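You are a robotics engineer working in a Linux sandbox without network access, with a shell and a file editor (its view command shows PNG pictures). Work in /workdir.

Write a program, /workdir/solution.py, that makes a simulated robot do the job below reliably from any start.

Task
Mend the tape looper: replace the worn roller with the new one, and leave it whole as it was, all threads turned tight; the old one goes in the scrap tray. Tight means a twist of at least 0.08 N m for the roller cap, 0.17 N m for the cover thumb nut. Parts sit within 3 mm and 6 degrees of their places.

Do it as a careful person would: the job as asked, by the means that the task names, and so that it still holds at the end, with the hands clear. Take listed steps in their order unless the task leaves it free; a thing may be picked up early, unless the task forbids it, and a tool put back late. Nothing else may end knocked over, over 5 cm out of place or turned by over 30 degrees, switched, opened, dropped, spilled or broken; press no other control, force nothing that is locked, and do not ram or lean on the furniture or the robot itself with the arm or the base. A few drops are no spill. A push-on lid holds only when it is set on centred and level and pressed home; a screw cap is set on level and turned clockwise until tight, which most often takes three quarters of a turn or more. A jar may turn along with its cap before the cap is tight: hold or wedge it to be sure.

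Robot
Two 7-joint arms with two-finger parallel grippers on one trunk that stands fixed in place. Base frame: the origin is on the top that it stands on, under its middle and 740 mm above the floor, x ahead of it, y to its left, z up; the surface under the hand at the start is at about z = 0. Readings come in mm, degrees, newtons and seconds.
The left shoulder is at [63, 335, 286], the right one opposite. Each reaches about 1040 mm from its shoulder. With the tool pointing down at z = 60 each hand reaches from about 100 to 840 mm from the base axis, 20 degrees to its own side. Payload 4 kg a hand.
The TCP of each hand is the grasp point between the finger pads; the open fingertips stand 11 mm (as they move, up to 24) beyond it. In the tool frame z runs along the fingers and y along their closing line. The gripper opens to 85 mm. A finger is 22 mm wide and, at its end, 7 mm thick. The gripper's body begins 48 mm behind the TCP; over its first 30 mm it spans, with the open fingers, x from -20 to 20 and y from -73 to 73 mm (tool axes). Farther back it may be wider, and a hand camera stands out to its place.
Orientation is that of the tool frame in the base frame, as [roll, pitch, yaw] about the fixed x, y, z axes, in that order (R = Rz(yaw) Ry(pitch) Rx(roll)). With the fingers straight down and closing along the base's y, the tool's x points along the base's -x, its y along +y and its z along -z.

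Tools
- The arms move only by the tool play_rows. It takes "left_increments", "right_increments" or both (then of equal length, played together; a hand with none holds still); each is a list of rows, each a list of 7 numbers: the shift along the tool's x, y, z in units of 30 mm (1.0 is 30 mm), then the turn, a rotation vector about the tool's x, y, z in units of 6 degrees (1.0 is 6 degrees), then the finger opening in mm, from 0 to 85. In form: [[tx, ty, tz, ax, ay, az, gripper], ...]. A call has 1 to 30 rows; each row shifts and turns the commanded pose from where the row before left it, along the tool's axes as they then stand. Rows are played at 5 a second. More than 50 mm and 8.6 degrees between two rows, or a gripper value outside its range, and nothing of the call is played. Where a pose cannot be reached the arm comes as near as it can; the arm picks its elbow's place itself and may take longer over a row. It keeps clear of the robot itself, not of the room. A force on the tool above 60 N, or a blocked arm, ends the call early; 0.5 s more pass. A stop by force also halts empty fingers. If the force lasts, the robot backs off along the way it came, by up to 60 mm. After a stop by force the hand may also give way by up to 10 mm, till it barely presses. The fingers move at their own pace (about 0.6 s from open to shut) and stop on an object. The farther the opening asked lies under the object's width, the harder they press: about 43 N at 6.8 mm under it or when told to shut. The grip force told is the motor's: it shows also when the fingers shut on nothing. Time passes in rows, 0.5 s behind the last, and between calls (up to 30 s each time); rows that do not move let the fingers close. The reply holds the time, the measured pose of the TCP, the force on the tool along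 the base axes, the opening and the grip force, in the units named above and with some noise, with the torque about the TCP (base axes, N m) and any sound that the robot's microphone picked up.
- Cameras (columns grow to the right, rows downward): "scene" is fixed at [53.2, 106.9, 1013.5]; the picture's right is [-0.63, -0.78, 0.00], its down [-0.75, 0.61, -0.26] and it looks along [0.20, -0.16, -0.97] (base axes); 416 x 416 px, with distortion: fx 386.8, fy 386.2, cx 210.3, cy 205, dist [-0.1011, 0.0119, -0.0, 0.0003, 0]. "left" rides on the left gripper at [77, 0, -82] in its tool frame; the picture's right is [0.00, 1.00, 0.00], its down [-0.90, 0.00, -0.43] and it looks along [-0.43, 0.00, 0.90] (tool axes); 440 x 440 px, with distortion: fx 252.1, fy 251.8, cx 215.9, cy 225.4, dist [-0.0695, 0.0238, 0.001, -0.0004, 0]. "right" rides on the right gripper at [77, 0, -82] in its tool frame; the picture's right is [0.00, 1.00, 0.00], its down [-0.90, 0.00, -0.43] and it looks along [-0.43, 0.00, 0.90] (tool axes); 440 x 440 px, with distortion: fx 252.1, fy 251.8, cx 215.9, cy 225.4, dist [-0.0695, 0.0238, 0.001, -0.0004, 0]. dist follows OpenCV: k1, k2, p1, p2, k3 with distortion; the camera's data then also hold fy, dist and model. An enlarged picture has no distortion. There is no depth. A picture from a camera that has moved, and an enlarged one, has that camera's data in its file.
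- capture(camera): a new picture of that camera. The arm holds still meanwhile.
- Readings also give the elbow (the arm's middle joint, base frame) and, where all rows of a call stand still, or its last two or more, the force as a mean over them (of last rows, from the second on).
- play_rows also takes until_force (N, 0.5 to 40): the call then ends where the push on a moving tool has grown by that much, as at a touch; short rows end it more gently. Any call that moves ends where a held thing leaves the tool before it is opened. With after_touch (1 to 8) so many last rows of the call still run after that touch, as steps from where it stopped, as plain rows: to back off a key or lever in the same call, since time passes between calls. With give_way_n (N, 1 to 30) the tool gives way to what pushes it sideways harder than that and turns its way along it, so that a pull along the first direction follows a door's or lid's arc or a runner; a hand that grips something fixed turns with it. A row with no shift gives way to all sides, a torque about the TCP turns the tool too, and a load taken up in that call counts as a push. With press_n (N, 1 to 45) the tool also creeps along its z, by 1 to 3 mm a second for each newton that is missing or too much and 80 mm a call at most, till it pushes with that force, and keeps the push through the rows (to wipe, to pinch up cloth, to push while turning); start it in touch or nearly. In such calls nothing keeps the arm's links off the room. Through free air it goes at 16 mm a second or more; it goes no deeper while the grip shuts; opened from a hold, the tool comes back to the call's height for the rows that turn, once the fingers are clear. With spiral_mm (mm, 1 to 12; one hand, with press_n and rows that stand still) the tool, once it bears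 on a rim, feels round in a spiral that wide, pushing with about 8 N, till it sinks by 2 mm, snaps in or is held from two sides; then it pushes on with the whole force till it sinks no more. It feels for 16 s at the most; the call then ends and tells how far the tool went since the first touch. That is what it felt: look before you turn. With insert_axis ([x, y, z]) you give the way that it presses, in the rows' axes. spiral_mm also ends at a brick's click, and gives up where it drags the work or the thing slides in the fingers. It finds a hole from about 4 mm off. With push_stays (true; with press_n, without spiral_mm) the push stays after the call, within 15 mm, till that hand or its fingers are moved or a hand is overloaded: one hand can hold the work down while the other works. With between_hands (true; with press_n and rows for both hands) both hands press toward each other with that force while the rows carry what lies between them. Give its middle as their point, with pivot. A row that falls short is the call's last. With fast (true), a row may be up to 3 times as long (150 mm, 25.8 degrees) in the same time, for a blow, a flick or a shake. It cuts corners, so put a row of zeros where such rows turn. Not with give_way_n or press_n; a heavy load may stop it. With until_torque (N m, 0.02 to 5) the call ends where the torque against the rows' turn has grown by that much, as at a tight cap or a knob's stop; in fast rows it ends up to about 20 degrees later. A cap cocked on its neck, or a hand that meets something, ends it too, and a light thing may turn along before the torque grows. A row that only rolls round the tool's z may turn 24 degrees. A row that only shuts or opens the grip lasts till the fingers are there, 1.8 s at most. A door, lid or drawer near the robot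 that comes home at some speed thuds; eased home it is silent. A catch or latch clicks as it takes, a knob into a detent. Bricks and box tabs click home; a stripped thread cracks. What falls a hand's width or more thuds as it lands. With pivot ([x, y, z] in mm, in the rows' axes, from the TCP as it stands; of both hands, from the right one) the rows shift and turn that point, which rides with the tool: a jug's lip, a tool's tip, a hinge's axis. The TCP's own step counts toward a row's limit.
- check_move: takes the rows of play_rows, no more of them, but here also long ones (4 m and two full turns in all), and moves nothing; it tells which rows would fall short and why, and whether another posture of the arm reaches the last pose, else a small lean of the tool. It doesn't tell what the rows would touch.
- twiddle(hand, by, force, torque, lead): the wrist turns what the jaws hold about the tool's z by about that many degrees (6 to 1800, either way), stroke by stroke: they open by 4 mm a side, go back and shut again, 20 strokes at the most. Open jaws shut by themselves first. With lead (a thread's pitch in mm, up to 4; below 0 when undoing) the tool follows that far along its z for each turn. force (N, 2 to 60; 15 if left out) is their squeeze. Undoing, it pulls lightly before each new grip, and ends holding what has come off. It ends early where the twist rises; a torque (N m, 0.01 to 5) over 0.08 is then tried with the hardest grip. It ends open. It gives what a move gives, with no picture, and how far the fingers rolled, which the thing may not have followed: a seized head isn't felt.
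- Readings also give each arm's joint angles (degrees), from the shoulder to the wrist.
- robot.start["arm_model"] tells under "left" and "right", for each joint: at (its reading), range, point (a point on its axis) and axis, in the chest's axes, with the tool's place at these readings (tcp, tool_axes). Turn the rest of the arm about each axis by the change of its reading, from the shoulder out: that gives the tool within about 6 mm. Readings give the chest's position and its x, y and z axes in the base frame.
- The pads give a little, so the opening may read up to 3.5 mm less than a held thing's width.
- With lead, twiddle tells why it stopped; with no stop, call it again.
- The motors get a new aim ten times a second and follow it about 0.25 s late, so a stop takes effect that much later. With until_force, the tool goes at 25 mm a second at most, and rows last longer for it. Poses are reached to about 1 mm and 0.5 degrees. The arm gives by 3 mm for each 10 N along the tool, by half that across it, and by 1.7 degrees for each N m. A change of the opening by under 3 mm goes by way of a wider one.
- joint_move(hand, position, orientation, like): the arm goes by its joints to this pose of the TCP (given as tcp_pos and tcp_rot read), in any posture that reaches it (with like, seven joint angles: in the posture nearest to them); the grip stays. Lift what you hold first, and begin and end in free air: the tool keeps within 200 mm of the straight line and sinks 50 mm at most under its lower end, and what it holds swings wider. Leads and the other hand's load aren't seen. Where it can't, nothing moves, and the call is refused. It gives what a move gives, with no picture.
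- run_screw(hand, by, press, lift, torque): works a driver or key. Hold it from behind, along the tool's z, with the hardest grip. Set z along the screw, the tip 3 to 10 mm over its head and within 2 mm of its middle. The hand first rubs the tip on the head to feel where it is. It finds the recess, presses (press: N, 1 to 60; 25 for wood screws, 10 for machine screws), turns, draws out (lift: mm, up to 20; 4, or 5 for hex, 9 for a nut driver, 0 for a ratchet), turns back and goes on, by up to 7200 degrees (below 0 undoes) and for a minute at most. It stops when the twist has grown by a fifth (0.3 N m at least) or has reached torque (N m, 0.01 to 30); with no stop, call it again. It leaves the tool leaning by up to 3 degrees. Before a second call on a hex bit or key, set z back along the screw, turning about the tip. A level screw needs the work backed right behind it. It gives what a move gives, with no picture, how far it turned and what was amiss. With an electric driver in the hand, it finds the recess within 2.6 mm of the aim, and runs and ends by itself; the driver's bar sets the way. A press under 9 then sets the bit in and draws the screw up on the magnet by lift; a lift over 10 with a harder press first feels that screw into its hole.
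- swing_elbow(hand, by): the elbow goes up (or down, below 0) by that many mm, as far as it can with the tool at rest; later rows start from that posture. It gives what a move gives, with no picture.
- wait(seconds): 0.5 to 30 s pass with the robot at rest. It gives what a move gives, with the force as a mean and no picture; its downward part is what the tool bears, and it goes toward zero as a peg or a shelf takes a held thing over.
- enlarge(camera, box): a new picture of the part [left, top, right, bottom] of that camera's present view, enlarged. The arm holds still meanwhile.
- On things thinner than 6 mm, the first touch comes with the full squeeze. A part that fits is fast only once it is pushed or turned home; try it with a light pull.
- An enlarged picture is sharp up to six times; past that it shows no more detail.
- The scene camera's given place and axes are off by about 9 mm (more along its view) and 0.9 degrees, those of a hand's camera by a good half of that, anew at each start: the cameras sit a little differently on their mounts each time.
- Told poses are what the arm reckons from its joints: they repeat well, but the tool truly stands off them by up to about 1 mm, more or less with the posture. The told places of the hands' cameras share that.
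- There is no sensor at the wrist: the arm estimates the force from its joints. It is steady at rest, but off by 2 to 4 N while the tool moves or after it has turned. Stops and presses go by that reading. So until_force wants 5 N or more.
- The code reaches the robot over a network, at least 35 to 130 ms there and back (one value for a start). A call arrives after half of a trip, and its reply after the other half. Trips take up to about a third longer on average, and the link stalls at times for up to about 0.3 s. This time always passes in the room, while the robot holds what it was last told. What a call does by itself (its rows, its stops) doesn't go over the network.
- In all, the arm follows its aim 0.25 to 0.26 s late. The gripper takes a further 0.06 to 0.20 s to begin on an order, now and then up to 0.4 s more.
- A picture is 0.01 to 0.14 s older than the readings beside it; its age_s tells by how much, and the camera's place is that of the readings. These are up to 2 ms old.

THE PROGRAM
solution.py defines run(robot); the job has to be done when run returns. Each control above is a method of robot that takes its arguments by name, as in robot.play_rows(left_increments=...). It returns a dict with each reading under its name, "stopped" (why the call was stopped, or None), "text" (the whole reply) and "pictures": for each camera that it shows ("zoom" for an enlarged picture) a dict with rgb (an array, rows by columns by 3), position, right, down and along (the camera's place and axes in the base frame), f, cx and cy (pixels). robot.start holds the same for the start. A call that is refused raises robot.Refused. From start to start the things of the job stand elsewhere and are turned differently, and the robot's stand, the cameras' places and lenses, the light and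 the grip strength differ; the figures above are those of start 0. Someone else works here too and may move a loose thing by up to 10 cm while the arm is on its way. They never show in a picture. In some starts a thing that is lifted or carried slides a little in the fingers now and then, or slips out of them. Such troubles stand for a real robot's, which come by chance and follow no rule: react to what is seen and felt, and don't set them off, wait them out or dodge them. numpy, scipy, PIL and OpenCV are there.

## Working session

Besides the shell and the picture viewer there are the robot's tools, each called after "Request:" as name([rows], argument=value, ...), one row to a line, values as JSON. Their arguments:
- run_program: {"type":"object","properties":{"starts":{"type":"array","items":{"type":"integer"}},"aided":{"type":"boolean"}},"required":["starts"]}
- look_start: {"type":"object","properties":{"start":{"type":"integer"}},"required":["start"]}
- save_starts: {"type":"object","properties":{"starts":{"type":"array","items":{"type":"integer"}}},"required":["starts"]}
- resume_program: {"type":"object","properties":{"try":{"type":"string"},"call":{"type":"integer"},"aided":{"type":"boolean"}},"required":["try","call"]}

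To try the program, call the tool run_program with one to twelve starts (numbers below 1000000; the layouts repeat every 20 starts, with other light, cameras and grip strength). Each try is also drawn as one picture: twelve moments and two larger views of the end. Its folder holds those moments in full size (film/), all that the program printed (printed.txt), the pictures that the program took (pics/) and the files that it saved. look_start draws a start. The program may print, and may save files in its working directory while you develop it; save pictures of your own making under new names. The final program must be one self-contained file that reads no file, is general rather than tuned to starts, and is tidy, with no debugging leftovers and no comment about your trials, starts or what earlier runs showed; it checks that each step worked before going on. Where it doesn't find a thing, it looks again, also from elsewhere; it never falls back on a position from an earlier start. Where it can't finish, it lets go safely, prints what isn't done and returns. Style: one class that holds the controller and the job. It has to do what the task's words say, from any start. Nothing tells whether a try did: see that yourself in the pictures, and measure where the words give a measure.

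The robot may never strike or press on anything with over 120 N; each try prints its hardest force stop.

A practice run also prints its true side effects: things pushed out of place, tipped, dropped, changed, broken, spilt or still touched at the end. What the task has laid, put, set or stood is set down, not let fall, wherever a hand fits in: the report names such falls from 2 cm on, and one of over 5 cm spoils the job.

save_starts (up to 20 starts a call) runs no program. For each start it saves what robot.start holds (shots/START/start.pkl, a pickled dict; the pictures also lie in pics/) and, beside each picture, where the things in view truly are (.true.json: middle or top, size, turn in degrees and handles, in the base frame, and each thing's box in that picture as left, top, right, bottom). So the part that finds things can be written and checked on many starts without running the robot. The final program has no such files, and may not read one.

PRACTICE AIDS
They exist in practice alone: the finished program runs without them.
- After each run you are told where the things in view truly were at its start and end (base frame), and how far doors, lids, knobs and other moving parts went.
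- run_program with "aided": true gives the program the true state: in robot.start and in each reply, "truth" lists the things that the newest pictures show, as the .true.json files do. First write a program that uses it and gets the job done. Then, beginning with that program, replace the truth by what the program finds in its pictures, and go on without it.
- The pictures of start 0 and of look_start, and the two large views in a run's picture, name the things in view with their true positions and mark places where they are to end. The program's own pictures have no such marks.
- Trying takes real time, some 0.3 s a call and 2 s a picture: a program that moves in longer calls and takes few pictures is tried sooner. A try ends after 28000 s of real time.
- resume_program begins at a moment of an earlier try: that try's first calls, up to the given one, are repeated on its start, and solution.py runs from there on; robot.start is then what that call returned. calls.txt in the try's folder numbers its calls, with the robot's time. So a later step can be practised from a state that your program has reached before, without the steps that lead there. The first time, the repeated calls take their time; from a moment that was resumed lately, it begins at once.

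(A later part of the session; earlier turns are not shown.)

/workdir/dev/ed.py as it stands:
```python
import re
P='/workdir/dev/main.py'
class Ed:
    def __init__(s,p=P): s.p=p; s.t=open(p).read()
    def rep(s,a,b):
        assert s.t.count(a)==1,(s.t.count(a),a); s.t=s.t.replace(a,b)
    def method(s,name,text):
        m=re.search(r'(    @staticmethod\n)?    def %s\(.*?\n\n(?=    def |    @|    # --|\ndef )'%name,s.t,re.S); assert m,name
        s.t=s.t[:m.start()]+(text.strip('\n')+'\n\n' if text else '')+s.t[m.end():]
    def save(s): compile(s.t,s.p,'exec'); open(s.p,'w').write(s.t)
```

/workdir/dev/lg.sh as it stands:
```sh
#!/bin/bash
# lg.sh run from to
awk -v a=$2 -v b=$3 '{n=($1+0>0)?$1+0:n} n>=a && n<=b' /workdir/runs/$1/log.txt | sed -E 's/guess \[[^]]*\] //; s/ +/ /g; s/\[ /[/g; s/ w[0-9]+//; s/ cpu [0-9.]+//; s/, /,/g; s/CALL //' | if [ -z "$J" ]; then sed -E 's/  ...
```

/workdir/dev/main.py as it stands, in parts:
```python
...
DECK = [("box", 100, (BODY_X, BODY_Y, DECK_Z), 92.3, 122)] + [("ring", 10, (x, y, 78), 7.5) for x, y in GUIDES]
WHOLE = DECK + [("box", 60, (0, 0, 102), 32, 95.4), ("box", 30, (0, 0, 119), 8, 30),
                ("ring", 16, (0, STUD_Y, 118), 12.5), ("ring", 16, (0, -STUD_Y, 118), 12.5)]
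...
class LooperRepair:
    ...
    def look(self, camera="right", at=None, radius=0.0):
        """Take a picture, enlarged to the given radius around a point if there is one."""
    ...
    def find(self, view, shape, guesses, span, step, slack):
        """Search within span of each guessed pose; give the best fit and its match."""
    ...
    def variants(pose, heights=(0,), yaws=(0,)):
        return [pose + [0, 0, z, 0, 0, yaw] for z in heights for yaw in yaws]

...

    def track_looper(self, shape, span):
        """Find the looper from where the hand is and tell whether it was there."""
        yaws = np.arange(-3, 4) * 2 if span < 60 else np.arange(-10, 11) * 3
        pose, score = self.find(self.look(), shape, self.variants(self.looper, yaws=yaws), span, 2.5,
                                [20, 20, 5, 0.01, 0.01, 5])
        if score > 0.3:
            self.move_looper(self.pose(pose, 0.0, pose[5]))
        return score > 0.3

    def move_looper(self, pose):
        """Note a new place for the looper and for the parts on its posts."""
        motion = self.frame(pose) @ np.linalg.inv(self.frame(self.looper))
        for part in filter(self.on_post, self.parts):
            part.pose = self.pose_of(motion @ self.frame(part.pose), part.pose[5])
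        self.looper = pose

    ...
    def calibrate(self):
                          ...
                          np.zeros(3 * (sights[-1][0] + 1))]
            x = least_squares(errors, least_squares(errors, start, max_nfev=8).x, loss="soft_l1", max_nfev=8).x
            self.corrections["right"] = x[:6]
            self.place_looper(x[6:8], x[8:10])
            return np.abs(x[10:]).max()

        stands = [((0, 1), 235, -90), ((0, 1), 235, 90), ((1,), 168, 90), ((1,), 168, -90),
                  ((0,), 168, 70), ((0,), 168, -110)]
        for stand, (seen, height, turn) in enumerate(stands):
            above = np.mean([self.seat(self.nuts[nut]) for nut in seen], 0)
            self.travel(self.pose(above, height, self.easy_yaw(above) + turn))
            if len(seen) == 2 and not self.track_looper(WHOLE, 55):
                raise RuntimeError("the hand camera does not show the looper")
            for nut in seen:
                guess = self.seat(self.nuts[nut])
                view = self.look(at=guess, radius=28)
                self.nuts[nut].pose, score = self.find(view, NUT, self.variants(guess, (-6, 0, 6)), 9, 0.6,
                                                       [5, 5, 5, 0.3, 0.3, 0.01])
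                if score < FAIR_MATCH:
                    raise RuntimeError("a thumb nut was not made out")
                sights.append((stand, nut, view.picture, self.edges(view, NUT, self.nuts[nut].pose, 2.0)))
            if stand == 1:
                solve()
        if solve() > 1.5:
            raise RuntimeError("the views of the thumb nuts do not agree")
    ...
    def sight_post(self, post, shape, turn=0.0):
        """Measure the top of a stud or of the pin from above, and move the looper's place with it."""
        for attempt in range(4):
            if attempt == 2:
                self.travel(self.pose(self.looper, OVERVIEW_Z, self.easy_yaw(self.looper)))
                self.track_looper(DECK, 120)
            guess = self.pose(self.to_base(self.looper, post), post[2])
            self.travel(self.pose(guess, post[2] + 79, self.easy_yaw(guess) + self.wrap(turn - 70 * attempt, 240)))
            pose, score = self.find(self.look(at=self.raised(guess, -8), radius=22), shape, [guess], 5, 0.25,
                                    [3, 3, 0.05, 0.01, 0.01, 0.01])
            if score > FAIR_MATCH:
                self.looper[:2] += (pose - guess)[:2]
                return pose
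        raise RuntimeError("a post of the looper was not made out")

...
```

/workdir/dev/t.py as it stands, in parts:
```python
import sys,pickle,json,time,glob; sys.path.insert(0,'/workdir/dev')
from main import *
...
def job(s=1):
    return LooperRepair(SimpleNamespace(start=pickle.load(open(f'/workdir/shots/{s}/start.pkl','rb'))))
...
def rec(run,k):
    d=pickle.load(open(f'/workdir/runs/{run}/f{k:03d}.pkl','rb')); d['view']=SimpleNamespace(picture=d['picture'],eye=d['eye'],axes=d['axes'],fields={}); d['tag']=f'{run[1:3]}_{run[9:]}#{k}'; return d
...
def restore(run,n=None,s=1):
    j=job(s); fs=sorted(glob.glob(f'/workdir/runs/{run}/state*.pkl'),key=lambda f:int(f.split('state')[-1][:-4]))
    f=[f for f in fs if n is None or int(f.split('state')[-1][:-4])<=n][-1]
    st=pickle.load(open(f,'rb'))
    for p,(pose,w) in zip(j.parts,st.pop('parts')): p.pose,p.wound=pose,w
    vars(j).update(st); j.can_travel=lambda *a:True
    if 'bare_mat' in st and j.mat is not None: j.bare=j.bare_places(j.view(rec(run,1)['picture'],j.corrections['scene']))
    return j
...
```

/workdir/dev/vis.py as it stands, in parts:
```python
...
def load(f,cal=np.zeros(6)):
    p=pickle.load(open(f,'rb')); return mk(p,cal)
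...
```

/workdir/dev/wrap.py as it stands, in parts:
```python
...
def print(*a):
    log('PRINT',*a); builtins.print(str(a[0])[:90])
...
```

View /tmp/m.png

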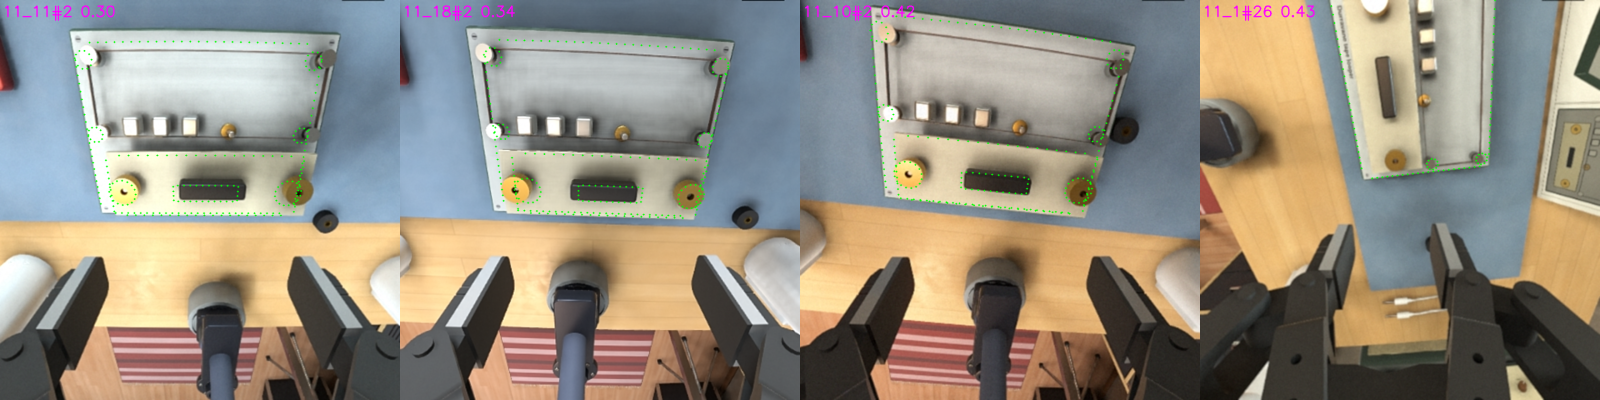

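```bash
cd /workdir; cat > /tmp/e.py <<'EOF'
import sys; sys.path.insert(0,'dev')
from ed import *
e=Ed()
e.method("track_looper",'''
    def track_looper(self, shape=DECK, span=120, heights=(0,), yaws=range(-30, 31, 3)):
        """Find the looper from where the hand is and tell whether it was there."""
        pose, score = self.find(self.look(), shape, self.variants(self.looper, heights, yaws), span, 2.5,
                                [20, 20, 5, 0.3, 0.3, 5])
        if score > 0.3:
            self.move_looper(self.pose(pose, 0.0, pose[5]))
        return score > 0.3
''')
e.rep("not self.track_looper(WHOLE, 55):","not self.track_looper(WHOLE, 55, heights, range(-6, 7, 2)):")
e.rep('''        for stand, (seen, height, turn) in enumerate(stands):
''','''        for stand, (seen, height, turn) in enumerate(stands):
            heights = range(-18, 19, 6) if len(seen) == 2 else (-6, 0, 6)
''')
e.rep("view = self.look(at=guess, radius=28)","view = self.look(at=guess, radius=24 + 0.7 * max(heights))")
e.rep("self.variants(guess, (-6, 0, 6)), 9, 0.6,","self.variants(guess, heights), 9, 0.6,")
e.t=e.t.replace("self.track_looper(DECK, 120)","self.track_looper()")
e.save()
EOF
python3 /tmp/e.py; cat > /tmp/a.py <<'EOF'
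import sys; sys.path.insert(0,'/workdir/dev')
from t import *
j=job()
for f in sorted(glob.glob('/workdir/runs/01[12]*/f002.pkl')):
    r=f.split('/')[-2]; d=rec(r,2); g=d['args'][0][3]; t=time.process_time()
    p,s=j.find(d['view'],WHOLE,j.variants(g,range(-18,19,6),range(-6,7,2)),55,2.5,[20,20,5,.3,.3,5]); print(r[1:],p.round(1),'%.2f'%s,'%.1f'%(time.process_time()-t),end=' | ' )
    print(restore(r,80).corrections['right'][:3].round(0))
EOF
python3 /tmp/a.py
```

```text
11_start1 [280.6  25.7   1.8   0.2   0.4   0.5] 0.68 1.8 | [3. 8. 4.]
11_start10 [220.1  22.6  10.1   0.1   0.6  -0. ] 0.66 1.7 | [-2. -3.  8.]
11_start11 [276.   22.6  12.9   0.2  -0.1  -0.2] 0.58 1.7 | [-1. -3. 13.]
11_start12 [223.2 -27.    2.8  -0.    0.1   0.1] 0.59 1.7 | [0. 1. 3.]
11_start15 [275.2 -76.4  -0.2   0.4   0.1  -0.2] 0.67 1.7 | [-3.  5.  1.]
11_start16 [271.2 -67.7   1.9   0.5   0.6   0. ] 0.66 1.7 | [6. 0. 1.]
11_start17 [214.2 -27.6  -3.4   0.2   0.4  -0.2] 0.68 1.8 | [-3. -4. -7.]
11_start18 [224.6 -27.9  12.    0.2   0.1   0.1] 0.61 1.8 | [-3. -2. 12.]
11_start2 [271.4 -26.   -0.2  -0.2   0.1  -0.1] 0.67 1.8 | [ 3. -0. -1.]
11_start7 [221.2 -26.3   3.5   0.3  -0.4   0.3] 0.62 1.8 | [-2. -3.  3.]
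11_start8 [266.4 -73.7   2.4   0.2   0.3   0.4] 0.65 1.8 | [ 2. -7. -2.]
11_start9 [214.2 -18.   -7.4   0.2  -0.    0.2] 0.60 1.7 | [  7.  -4. -10.]
12_start0 [271.9  21.6   6.   -0.1   0.5   0.2] 0.62 1.8 | [ 0. -1.  5.]
12_start1 [280.3  25.8   1.8   0.2   0.5   0.5] 0.67 1.7 | [3. 8. 4.]
12_start12 [223.1 -26.9   2.7   0.    0.    0.1] 0.59 1.7 | [0. 1. 3.]
12_start15 [275.  -76.4  -0.2   0.4   0.1  -0.2] 0.70 1.7 | [-3.  4.  1.]
12_start16 [271.1 -67.7   1.9   0.5   0.7   0. ] 0.65 1.7 | [6. 1. 1.]
12_start17 [214.1 -27.1  -3.7   0.2   0.4  -0.2] 0.68 1.7 | [-3. -4. -7.]
12_start18 [224.7 -28.   11.9   0.2   0.1   0.1] 0.60 1.8 | [-3. -2. 12.]
12_start2 [271.2 -26.    0.1  -0.2   0.3  -0.1] 0.67 1.7 | [ 3. -0. -1.]
12_start4 [224.3 -28.9   0.3   0.2   0.2   0.4] 0.66 1.8 | [-3.  3.  1.]
12_start7 [221.1 -26.6   3.4   0.3  -0.3   0.4] 0.59 1.7 | [-2. -3.  3.]
12_start8 [266.2 -73.5   2.4   0.3   0.3   0.3] 0.65 1.8 | [ 2. -7. -2.]
12_start9 [214.4 -18.4  -7.4   0.2  -0.1   0.2] 0.62 1.7 | [  6.  -4. -10.]
```

```bash
cd /workdir; (cat dev/main.py dev/wrap.py dev/drop.py; echo "MESSY=(516,746); RATE=0.0; MAXDROP=1; SEED=0") > solution.py; python3 - <<'EOF'
import pickle
for s in range(20):
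    d=pickle.load(open(f'/workdir/shots/{s}/start.pkl','rb')); print(s,round(d['left_tcp_pos'][0]+d['left_tcp_pos'][1]),end='; ')
EOF
python3 -c "import solution"
```

```text
0 516; 1 746; 2 559; 3 846; 4 474; 5 577; 6 758; 7 452; 8 475; 9 452; 10 622; 11 632; 12 461; 13 568; 14 564; 15 441; 16 570; 17 566; 18 564; 19 456; 
```

Request:
run_program(starts=[0,1,4,5,6,7,9,12,13,14,17,18], aided=true)

```text
start 0: the program ran to its end; ended at 1425 s after 1000 calls; force stops 0; side effects: none; picture: runs/013_start0/film.png
truly, at the start (base frame, mm): new roller middle [243.0, -247.0, 17.0], turned -175.0 degrees; roller cover middle [270.0, 24.0, 109.0], turned -90.0 degrees; cover thumb nut middle [270.0, 102.0, 110.0], turned -90.0 degrees; cover thumb nut middle [270.0, -55.0, 110.0], turned -90.0 degrees; scrap tray top [405.0, 300.0, 13.0], turned -90.0 degrees; tape looper middle [310.0, 30.0, 61.0], turned -90.0 degrees; scrap tray middle [405.0, 300.0, 20.0], turned -90.0 degrees; repair project board middle [340.0, 30.0, 5.0], turned -90.0 degrees; tape looper leaflet middle [616.0, 8.0, 133.0], turned -90.0 degrees
truly, at the end (base frame, mm): new roller middle [423.0, -185.0, 17.0], turned 146.0 degrees; roller cover middle [296.0, 286.0, 20.0], turned -90.0 degrees; roller cap middle [451.0, -276.0, 16.0], turned -66.0 degrees; cover thumb nut middle [229.0, 220.0, 17.0], turned 169.0 degrees; cover thumb nut middle [387.0, -270.0, 17.0], turned 145.0 degrees; worn roller middle [266.0, 4.0, 75.0], turned -90.0 degrees; scrap tray top [405.0, 300.0, 13.0], turned -90.0 degrees; tape looper leaflet middle [616.0, 8.0, 133.0], turned -90.0 degrees; repair project board middle [340.0, 30.0, 5.0], turned -90.0 degrees; tape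 looper middle [311.0, 29.0, 61.0], turned -90.0 degrees
CALL CAP

start 1: the program ran to its end; ended at 1393 s after 1000 calls; force stops 0; side effects: tl retainer is still touched; picture: runs/013_start1/film.png
truly, at the start (base frame, mm): new roller middle [320.0, -253.0, 17.0], turned 24.0 degrees; roller cover middle [270.0, 23.0, 109.0], turned -90.0 degrees; cover thumb nut middle [270.0, 102.0, 110.0], turned -90.0 degrees; cover thumb nut middle [270.0, -55.0, 110.0], turned -90.0 degrees; scrap tray top [405.0, 300.0, 13.0], turned -90.0 degrees; tape looper leaflet middle [613.0, 30.0, 133.0], turned -90.0 degrees; scrap tray middle [405.0, 300.0, 20.0], turned -90.0 degrees; tape looper middle [310.0, 30.0, 61.0], turned -90.0 degrees; repair project board middle [340.0, 30.0, 5.0], turned -90.0 degrees
truly, at the end (base frame, mm): new roller middle [430.0, -163.0, 17.0], turned -61.0 degrees; roller cover middle [291.0, 288.0, 20.0], turned -90.0 degrees; roller cap middle [383.0, -231.0, 32.0], turned -73.0 degrees; cover thumb nut middle [222.0, 223.0, 17.0], turned 161.0 degrees; cover thumb nut middle [414.0, -319.0, 17.0], turned 52.0 degrees; worn roller middle [265.0, 5.0, 75.0], turned -90.0 degrees; scrap tray top [405.0, 300.0, 13.0], turned -90.0 degrees; repair project board middle [340.0, 30.0, 5.0], turned -90.0 degrees; tape looper middle [310.0, 30.0, 61.0], turned -90.0 degrees; tape looper leaflet middle [613.0, 30.0, 133.0], turned -90.0 degrees
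Setback: the right thumb nut left the fingers.
Setback: the right thumb nut left the fingers.
CALL CAP

start 4: the program ran to its end; ended at 1066 s after 567 calls; force stops 0; side effects: none; picture: runs/013_start4/film.png
truly, at the start (base frame, mm): new roller middle [327.0, -201.0, 17.0], turned 136.0 degrees; roller cover middle [220.0, -27.0, 109.0], turned -90.0 degrees; cover thumb nut middle [220.0, 52.0, 110.0], turned -90.0 degrees; cover thumb nut middle [220.0, -105.0, 110.0], turned -90.0 degrees; scrap tray top [355.0, 250.0, 13.0], turned -90.0 degrees; tape looper middle [260.0, -20.0, 61.0], turned -90.0 degrees; tape looper leaflet middle [572.0, 24.0, 133.0], turned -91.0 degrees; scrap tray middle [355.0, 250.0, 20.0], turned -90.0 degrees; repair project board middle [290.0, -20.0, 5.0], turned -90.0 degrees
truly, at the end (base frame, mm): new roller middle [213.0, -44.0, 75.0], turned 85.0 degrees; roller cover middle [218.0, -26.0, 109.0], turned -90.0 degrees; cover thumb nut middle [219.0, 53.0, 110.0], turned -140.0 degrees; cover thumb nut middle [218.0, -104.0, 110.0], turned -138.0 degrees; worn roller middle [355.0, 250.0, 21.0], turned -132.0 degrees; scrap tray top [355.0, 250.0, 13.0], turned -90.0 degrees
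The tape looper is mended.

start 5: the program ran to its end; ended at 1072 s after 584 calls; force stops 0; side effects: none; picture: runs/013_start5/film.png
truly, at the start (base frame, mm): new roller middle [299.0, -225.0, 17.0], turned -49.0 degrees; roller cover middle [220.0, -27.0, 109.0], turned -90.0 degrees; cover thumb nut middle [220.0, 52.0, 110.0], turned -90.0 degrees; cover thumb nut middle [220.0, -105.0, 110.0], turned -90.0 degrees; scrap tray top [355.0, 250.0, 13.0], turned -90.0 degrees; tape looper leaflet middle [563.0, -20.0, 133.0], turned -90.0 degrees; scrap tray middle [355.0, 250.0, 20.0], turned -90.0 degrees; tape looper middle [260.0, -20.0, 61.0], turned -90.0 degrees; repair project board middle [290.0, -20.0, 5.0], turned -90.0 degrees
truly, at the end (base frame, mm): roller cover middle [221.0, -25.0, 109.0], turned -89.0 degrees; cover thumb nut middle [220.0, 53.0, 110.0], turned -102.0 degrees; cover thumb nut middle [221.0, -104.0, 110.0], turned -116.0 degrees; worn roller middle [357.0, 250.0, 21.0], turned -42.0 degrees; scrap tray top [355.0, 250.0, 13.0], turned -90.0 degrees
The tape looper is mended.

start 6: the program ran to its end; ended at 550 s after 331 calls; force stops 0; side effects: none; picture: runs/013_start6/film.png
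truly, at the start (base frame, mm): new roller middle [289.0, -159.0, 17.0], turned -144.0 degrees; roller cover middle [270.0, 73.0, 109.0], turned -90.0 degrees; cover thumb nut middle [270.0, 152.0, 110.0], turned -90.0 degrees; cover thumb nut middle [270.0, -5.0, 110.0], turned -90.0 degrees; scrap tray top [405.0, 350.0, 13.0], turned -90.0 degrees; tape looper middle [310.0, 80.0, 61.0], turned -90.0 degrees; repair project board middle [340.0, 80.0, 5.0], turned -90.0 degrees; tape looper leaflet middle [617.0, 72.0, 133.0], turned -89.0 degrees; scrap tray middle [405.0, 350.0, 20.0], turned -90.0 degrees
truly, at the end (base frame, mm): new roller middle [289.0, -159.0, 17.0], turned -144.0 degrees; roller cover middle [417.0, -177.0, 20.0], turned -90.0 degrees; roller cap middle [576.0, -253.0, 7.0], turned 157.0 degrees; cover thumb nut middle [348.0, -221.0, 17.0], turned 116.0 degrees; cover thumb nut middle [269.0, 268.0, 17.0], turned -68.0 degrees; worn roller middle [548.0, -314.0, 8.0], turned -147.0 degrees; scrap tray top [405.0, 350.0, 13.0], turned -90.0 degrees
Setback: the scrap tray was not found.
Setback: the scrap tray was not found.
Setback: the scrap tray was not found.
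Setback: the scrap tray was not found.
Not done: put the worn roller in the scrap tray; fit the new roller; screw the roller cap

start 7: the program ran to its end; ended at 1033 s after 578 calls; force stops 0; side effects: none; picture: runs/013_start7/film.png
truly, at the start (base frame, mm): new roller middle [189.0, -242.0, 17.0], turned 137.0 degrees; roller cover middle [220.0, -27.0, 109.0], turned -90.0 degrees; cover thumb nut middle [220.0, 52.0, 110.0], turned -90.0 degrees; cover thumb nut middle [220.0, -105.0, 110.0], turned -90.0 degrees; scrap tray top [355.0, 250.0, 13.0], turned -90.0 degrees; tape looper leaflet middle [570.0, -10.0, 133.0], turned -91.0 degrees; tape looper middle [260.0, -20.0, 61.0], turned -90.0 degrees; repair project board middle [290.0, -20.0, 5.0], turned -90.0 degrees; scrap tray middle [355.0, 250.0, 20.0], turned -90.0 degrees
truly, at the end (base frame, mm): new roller middle [214.0, -46.0, 75.0], turned -13.0 degrees; roller cover middle [219.0, -27.0, 109.0], turned -90.0 degrees; cover thumb nut middle [219.0, 51.0, 110.0], turned -156.0 degrees; cover thumb nut middle [219.0, -106.0, 110.0], turned -149.0 degrees; worn roller middle [353.0, 251.0, 21.0], turned -41.0 degrees; scrap tray top [355.0, 250.0, 13.0], turned -90.0 degrees
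The tape looper is mended.

start 9: the program ran to its end; ended at 1055 s after 582 calls; force stops 0; side effects: none; picture: runs/013_start9/film.png
truly, at the start (base frame, mm): new roller middle [246.0, -297.0, 17.0], turned 106.0 degrees; roller cover middle [220.0, -27.0, 109.0], turned -90.0 degrees; cover thumb nut middle [220.0, 52.0, 110.0], turned -90.0 degrees; cover thumb nut middle [220.0, -105.0, 110.0], turned -90.0 degrees; scrap tray top [355.0, 250.0, 13.0], turned -90.0 degrees; tape looper leaflet middle [569.0, 22.0, 133.0], turned -89.0 degrees; tape looper middle [260.0, -20.0, 61.0], turned -90.0 degrees; repair project board middle [290.0, -20.0, 5.0], turned -90.0 degrees; scrap tray middle [355.0, 250.0, 20.0], turned -90.0 degrees
truly, at the end (base frame, mm): roller cover middle [220.0, -27.0, 109.0], turned -90.0 degrees; cover thumb nut middle [220.0, 52.0, 110.0], turned -134.0 degrees; cover thumb nut middle [220.0, -105.0, 110.0], turned -118.0 degrees; worn roller middle [355.0, 250.0, 21.0], turned -132.0 degrees; scrap tray top [355.0, 250.0, 13.0], turned -90.0 degrees
The tape looper is mended.

start 12: the program ran to its end; ended at 1043 s after 584 calls; force stops 0; side effects: none; picture: runs/013_start12/film.png
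truly, at the start (base frame, mm): new roller middle [281.0, -227.0, 17.0], turned 160.0 degrees; roller cover middle [220.0, -27.0, 109.0], turned -90.0 degrees; cover thumb nut middle [220.0, 52.0, 110.0], turned -90.0 degrees; cover thumb nut middle [220.0, -105.0, 110.0], turned -90.0 degrees; scrap tray top [355.0, 250.0, 13.0], turned -90.0 degrees; tape looper leaflet middle [563.0, -20.0, 133.0], turned -90.0 degrees; tape looper middle [260.0, -20.0, 61.0], turned -90.0 degrees; scrap tray middle [355.0, 250.0, 20.0], turned -90.0 degrees; repair project board middle [290.0, -20.0, 5.0], turned -90.0 degrees
truly, at the end (base frame, mm): new roller middle [215.0, -48.0, 75.0], turned -136.0 degrees; roller cover middle [220.0, -29.0, 109.0], turned -90.0 degrees; cover thumb nut middle [219.0, 50.0, 110.0], turned -121.0 degrees; cover thumb nut middle [220.0, -107.0, 110.0], turned -118.0 degrees; worn roller middle [355.0, 250.0, 21.0], turned -132.0 degrees; scrap tray top [355.0, 250.0, 13.0], turned -90.0 degrees
Setback: the new roller left the fingers.
The tape looper is mended.

start 13: the program ran to its end; ended at 1072 s after 603 calls; force stops 0; side effects: none; picture: runs/013_start13/film.png
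truly, at the start (base frame, mm): new roller middle [286.0, -261.0, 17.0], turned -141.0 degrees; roller cover middle [220.0, -27.0, 109.0], turned -90.0 degrees; cover thumb nut middle [220.0, 52.0, 110.0], turned -90.0 degrees; cover thumb nut middle [220.0, -105.0, 110.0], turned -90.0 degrees; scrap tray top [355.0, 250.0, 13.0], turned -90.0 degrees; tape looper leaflet middle [572.0, -50.0, 133.0], turned -89.0 degrees; scrap tray middle [355.0, 250.0, 20.0], turned -90.0 degrees; tape looper middle [260.0, -20.0, 61.0], turned -90.0 degrees; repair project board middle [290.0, -20.0, 5.0], turned -90.0 degrees
truly, at the end (base frame, mm): roller cover middle [220.0, -28.0, 109.0], turned -90.0 degrees; cover thumb nut middle [219.0, 51.0, 110.0], turned -117.0 degrees; cover thumb nut middle [220.0, -106.0, 110.0], turned -116.0 degrees; worn roller middle [353.0, 250.0, 21.0], turned -131.0 degrees; scrap tray top [355.0, 250.0, 13.0], turned -90.0 degrees
Setback: the fingers did not close on the roller cap.
The tape looper is mended.

start 14: the program ran to its end; ended at 974 s after 544 calls; force stops 0; side effects: none; picture: runs/013_start14/film.png
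truly, at the start (base frame, mm): new roller middle [325.0, -204.0, 17.0], turned -115.0 degrees; roller cover middle [220.0, -26.0, 109.0], turned -90.0 degrees; cover thumb nut middle [220.0, 52.0, 110.0], turned -90.0 degrees; cover thumb nut middle [220.0, -105.0, 110.0], turned -90.0 degrees; scrap tray top [355.0, 250.0, 13.0], turned -90.0 degrees; tape looper leaflet middle [568.0, -13.0, 133.0], turned -89.0 degrees; scrap tray middle [355.0, 250.0, 20.0], turned -90.0 degrees; tape looper middle [260.0, -20.0, 61.0], turned -90.0 degrees; repair project board middle [290.0, -20.0, 5.0], turned -90.0 degrees
truly, at the end (base frame, mm): new roller middle [214.0, -46.0, 75.0], turned -77.0 degrees; roller cover middle [220.0, -29.0, 109.0], turned -90.0 degrees; cover thumb nut middle [218.0, 50.0, 110.0], turned -117.0 degrees; cover thumb nut middle [220.0, -107.0, 110.0], turned -125.0 degrees; worn roller middle [354.0, 251.0, 21.0], turned -42.0 degrees; scrap tray top [355.0, 250.0, 13.0], turned -90.0 degrees
The tape looper is mended.

start 17: the program ran to its end; ended at 1069 s after 575 calls; force stops 0; side effects: none; picture: runs/013_start17/film.png
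truly, at the start (base frame, mm): new roller middle [263.0, -211.0, 17.0], turned -17.0 degrees; roller cover middle [220.0, -27.0, 109.0], turned -90.0 degrees; cover thumb nut middle [220.0, 52.0, 110.0], turned -90.0 degrees; cover thumb nut middle [220.0, -105.0, 110.0], turned -90.0 degrees; scrap tray top [355.0, 250.0, 13.0], turned -90.0 degrees; tape looper leaflet middle [563.0, -20.0, 133.0], turned -90.0 degrees; scrap tray middle [355.0, 250.0, 20.0], turned -90.0 degrees; tape looper middle [260.0, -20.0, 61.0], turned -90.0 degrees; repair project board middle [290.0, -20.0, 5.0], turned -90.0 degrees
truly, at the end (base frame, mm): roller cover middle [219.0, -25.0, 109.0], turned -90.0 degrees; cover thumb nut middle [220.0, 54.0, 110.0], turned -112.0 degrees; cover thumb nut middle [220.0, -103.0, 110.0], turned -124.0 degrees; worn roller middle [355.0, 251.0, 21.0], turned -41.0 degrees; scrap tray top [355.0, 250.0, 13.0], turned -90.0 degrees
The tape looper is mended.

start 18: the program ran to its end; ended at 1056 s after 579 calls; force stops 0; side effects: none; picture: runs/013_start18/film.png
truly, at the start (base frame, mm): new roller middle [148.0, -244.0, 17.0], turned -11.0 degrees; roller cover middle [220.0, -27.0, 109.0], turned -90.0 degrees; cover thumb nut middle [220.0, 52.0, 110.0], turned -90.0 degrees; cover thumb nut middle [220.0, -105.0, 110.0], turned -90.0 degrees; scrap tray top [355.0, 250.0, 13.0], turned -90.0 degrees; tape looper leaflet middle [563.0, -20.0, 133.0], turned -90.0 degrees; scrap tray middle [355.0, 250.0, 20.0], turned -90.0 degrees; tape looper middle [260.0, -20.0, 61.0], turned -90.0 degrees; repair project board middle [290.0, -20.0, 5.0], turned -90.0 degrees
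truly, at the end (base frame, mm): roller cover middle [221.0, -26.0, 109.0], turned -90.0 degrees; cover thumb nut middle [221.0, 53.0, 110.0], turned -149.0 degrees; cover thumb nut middle [221.0, -104.0, 110.0], turned -119.0 degrees; worn roller middle [354.0, 250.0, 21.0], turned -41.0 degrees; scrap tray top [355.0, 250.0, 13.0], turned -90.0 degrees
The tape looper is mended.
```

```bash
cd /workdir; grep -n "TRAY\|STEP\|PRINT" runs/013_start6/log.txt | cut -c1-110 | head -20; W=170 dev/lg.sh 013_start6 236 262 | grep -v FIND | tail -22
```

```text
1:0 STEP survey t 0.0 looper None
23:24 TRAY True [404.25 348.     0.    -0.     0.     0.  ]
25:24 STEP approach new roller t 39.1 looper [271.07  73.95   0.     0.     0.    -0.11]
36:34 STEP take_off right thumb nut t 55.8 looper [271.07  73.95   0.     0.     0.    -0.11]
102:102 STEP take_off left thumb nut t 186.3 looper [270.8   73.77   0.     0.     0.    -0.11]
167:169 STEP take_off cover t 325.9 looper [271.27  73.35   0.     0.     0.    -0.11]
188:193 STEP take_off roller cap t 353.5 looper [271.27  73.35   0.     0.     0.    -0.11]
229:236 STEP scrap worn roller t 431.5 looper [271.75  74.27   0.     0.     0.    -0.11]
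248:255 TRAY False [404.25 348.     0.    -0.     0.     0.  ]
250:258 TRAY True [404.25 348.     0.    -0.     0.     0.  ]
252:261 TRAY False [404.25 348.     0.    -0.     0.     0.  ]
253:262 TRAY False [404.25 348.     0.    -0.     0.     0.  ]
255:265 TRAY True [404.25 348.     0.    -0.     0.     0.  ]
257:268 TRAY False [404.25 348.     0.    -0.     0.     0.  ]
258:PRINT Setback: the scrap tray was not found.
264:272 TRAY False [404.25 348.     0.    -0.     0.     0.  ]
266:275 TRAY True [404.25 348.     0.    -0.     0.     0.  ]
268:278 TRAY False [404.25 348.     0.    -0.     0.     0.  ]
269:279 TRAY False [404.25 348.     0.    -0.     0.     0.  ]
271:282 TRAY True [404.25 348.     0.    -0.     0.     0.  ]
236 STEP scrap worn roller t 431.5 looper [271.75 74.27 0. 0. 0. -0.11]
237 scrap/fetch_square/fetch/approach/fingers t 432.6 [577.4 -253.7 68.9 -0.4 0.1 -155.6] F [1.0,-2.2,-1.0] Tz -0.22 g 48.8 0.1 
240 scrap/fetch_square/fetch/approach/travel/glide/move t 434.3 [576.8 -253.6 168.2 -0.4 0.1 -155.6] F [0.7,-2.4,0.2] Tz -0.14 g 48.8 0.1 
241 scrap/fetch_square/fetch/approach/travel/glide/move t 437.2 [266.2 55.9 166.6 -0.4 -0.2 -89.5] F [0.9,-0.1,2.1] Tz -0.05 g 48.8 0.1 
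242 scrap/fetch_square/fetch/approach/travel/glide/move t 438.2 [266.2 55.7 134.5 -0.4 -0.2 -89.6] F [-0.6,-0.8,1.5] Tz -0.1 g 48.8 0.0 
243 EXAM worn roller right [266.94 55.31 74.27 -0.25 -0.18 0. ] 0.74
244 scrap/fetch_square/fetch/fingers t 439.3 [266.2 55.6 134.4 -0.3 -0.2 -89.6] F [-0.4,-0.5,2.4] Tz -0.08 g 41.7 0.0 
245 scrap/fetch_square/fetch/descend/settle/move t 440.4 [266.5 55.8 114.1 -0.3 -0.2 -89.6] F [1.1,-2.7,3.2] Tz 0.07 g 41.7 0.1 
246 scrap/fetch_square/fetch/descend/settle/move t 441.4 [266.8 55.6 115.6 -0.3 -0.2 -90.1] F [-1.0,-0.1,0.9] Tz -0.06 g 41.7 0.0 
247 scrap/fetch_square/fetch/descend/move until_force=9 t 442.9 [267.1 55.3 93.1 -0.3 -0.2 -90.1] F [0.5,-0.5,1.0] Tz 0.13 g 41.7 0.1 
248 scrap/fetch_square/fetch/descend/settle/move t 443.9 [267.1 55.1 93. -0.3 -0.2 -90.1] F [0.6,-1.1,1.2] Tz 0.09 g 41.7 0.1 
249 scrap/fetch_square/fetch/grip/fingers t 445.0 [267.2 55.1 93. -0.3 -0.2 -90.1] F [0.5,-1.1,1.9] Tz 0.1 g 31.3 35.0 
250 scrap/fetch_square/fetch/move until_force=10 t 447.0 [267.1 55.4 120.1 -0.3 -0.2 -90.1] F [0.2,1.3,-2.8] Tz -0.44 g 31.3 35.3 
251 HELD worn roller [-0.3 0. -18.72 -0.02 0.05 90.1 ] -> [-0.4 0.02 -18.62 -0.01 -0.09 90.1 ]
253 scrap/travel/glide/move t 448.6 [266.6 56.1 168. -0.3 -0.2 -90.1] F [1.2,-0.9,-1.4] Tz -0.23 g 31.3 34.8 
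254 scrap/travel/glide/move t 450.7 [331.7 201.7 199.3 -0.2 -0. -87. ] F [-0.3,-1.9,-1.2] Tz -0.04 g 31.3 35.5 
255 TRAY False [404.25 348. 0. -0. 0. 0. ]
257 scrap/travel/glide/move t 455.2 [380.3 -219.3 168.8 -0.2 -0.1 -120.2] F [-0.2,-1.2,-1.4] Tz 0.04 g 31.3 34.7 
258 TRAY True [404.25 348. 0. -0. 0. 0. ]
260 scrap/travel/glide/move t 459.8 [331.2 202.1 200. -0.2 0.2 -86.8] F [1.3,-1.1,-1.6] Tz -0.18 g 31.3 35.1 
261 TRAY False [404.25 348. 0. -0. 0. 0. ]
262 TRAY False [404.25 348. 0. -0. 0. 0. ]
```

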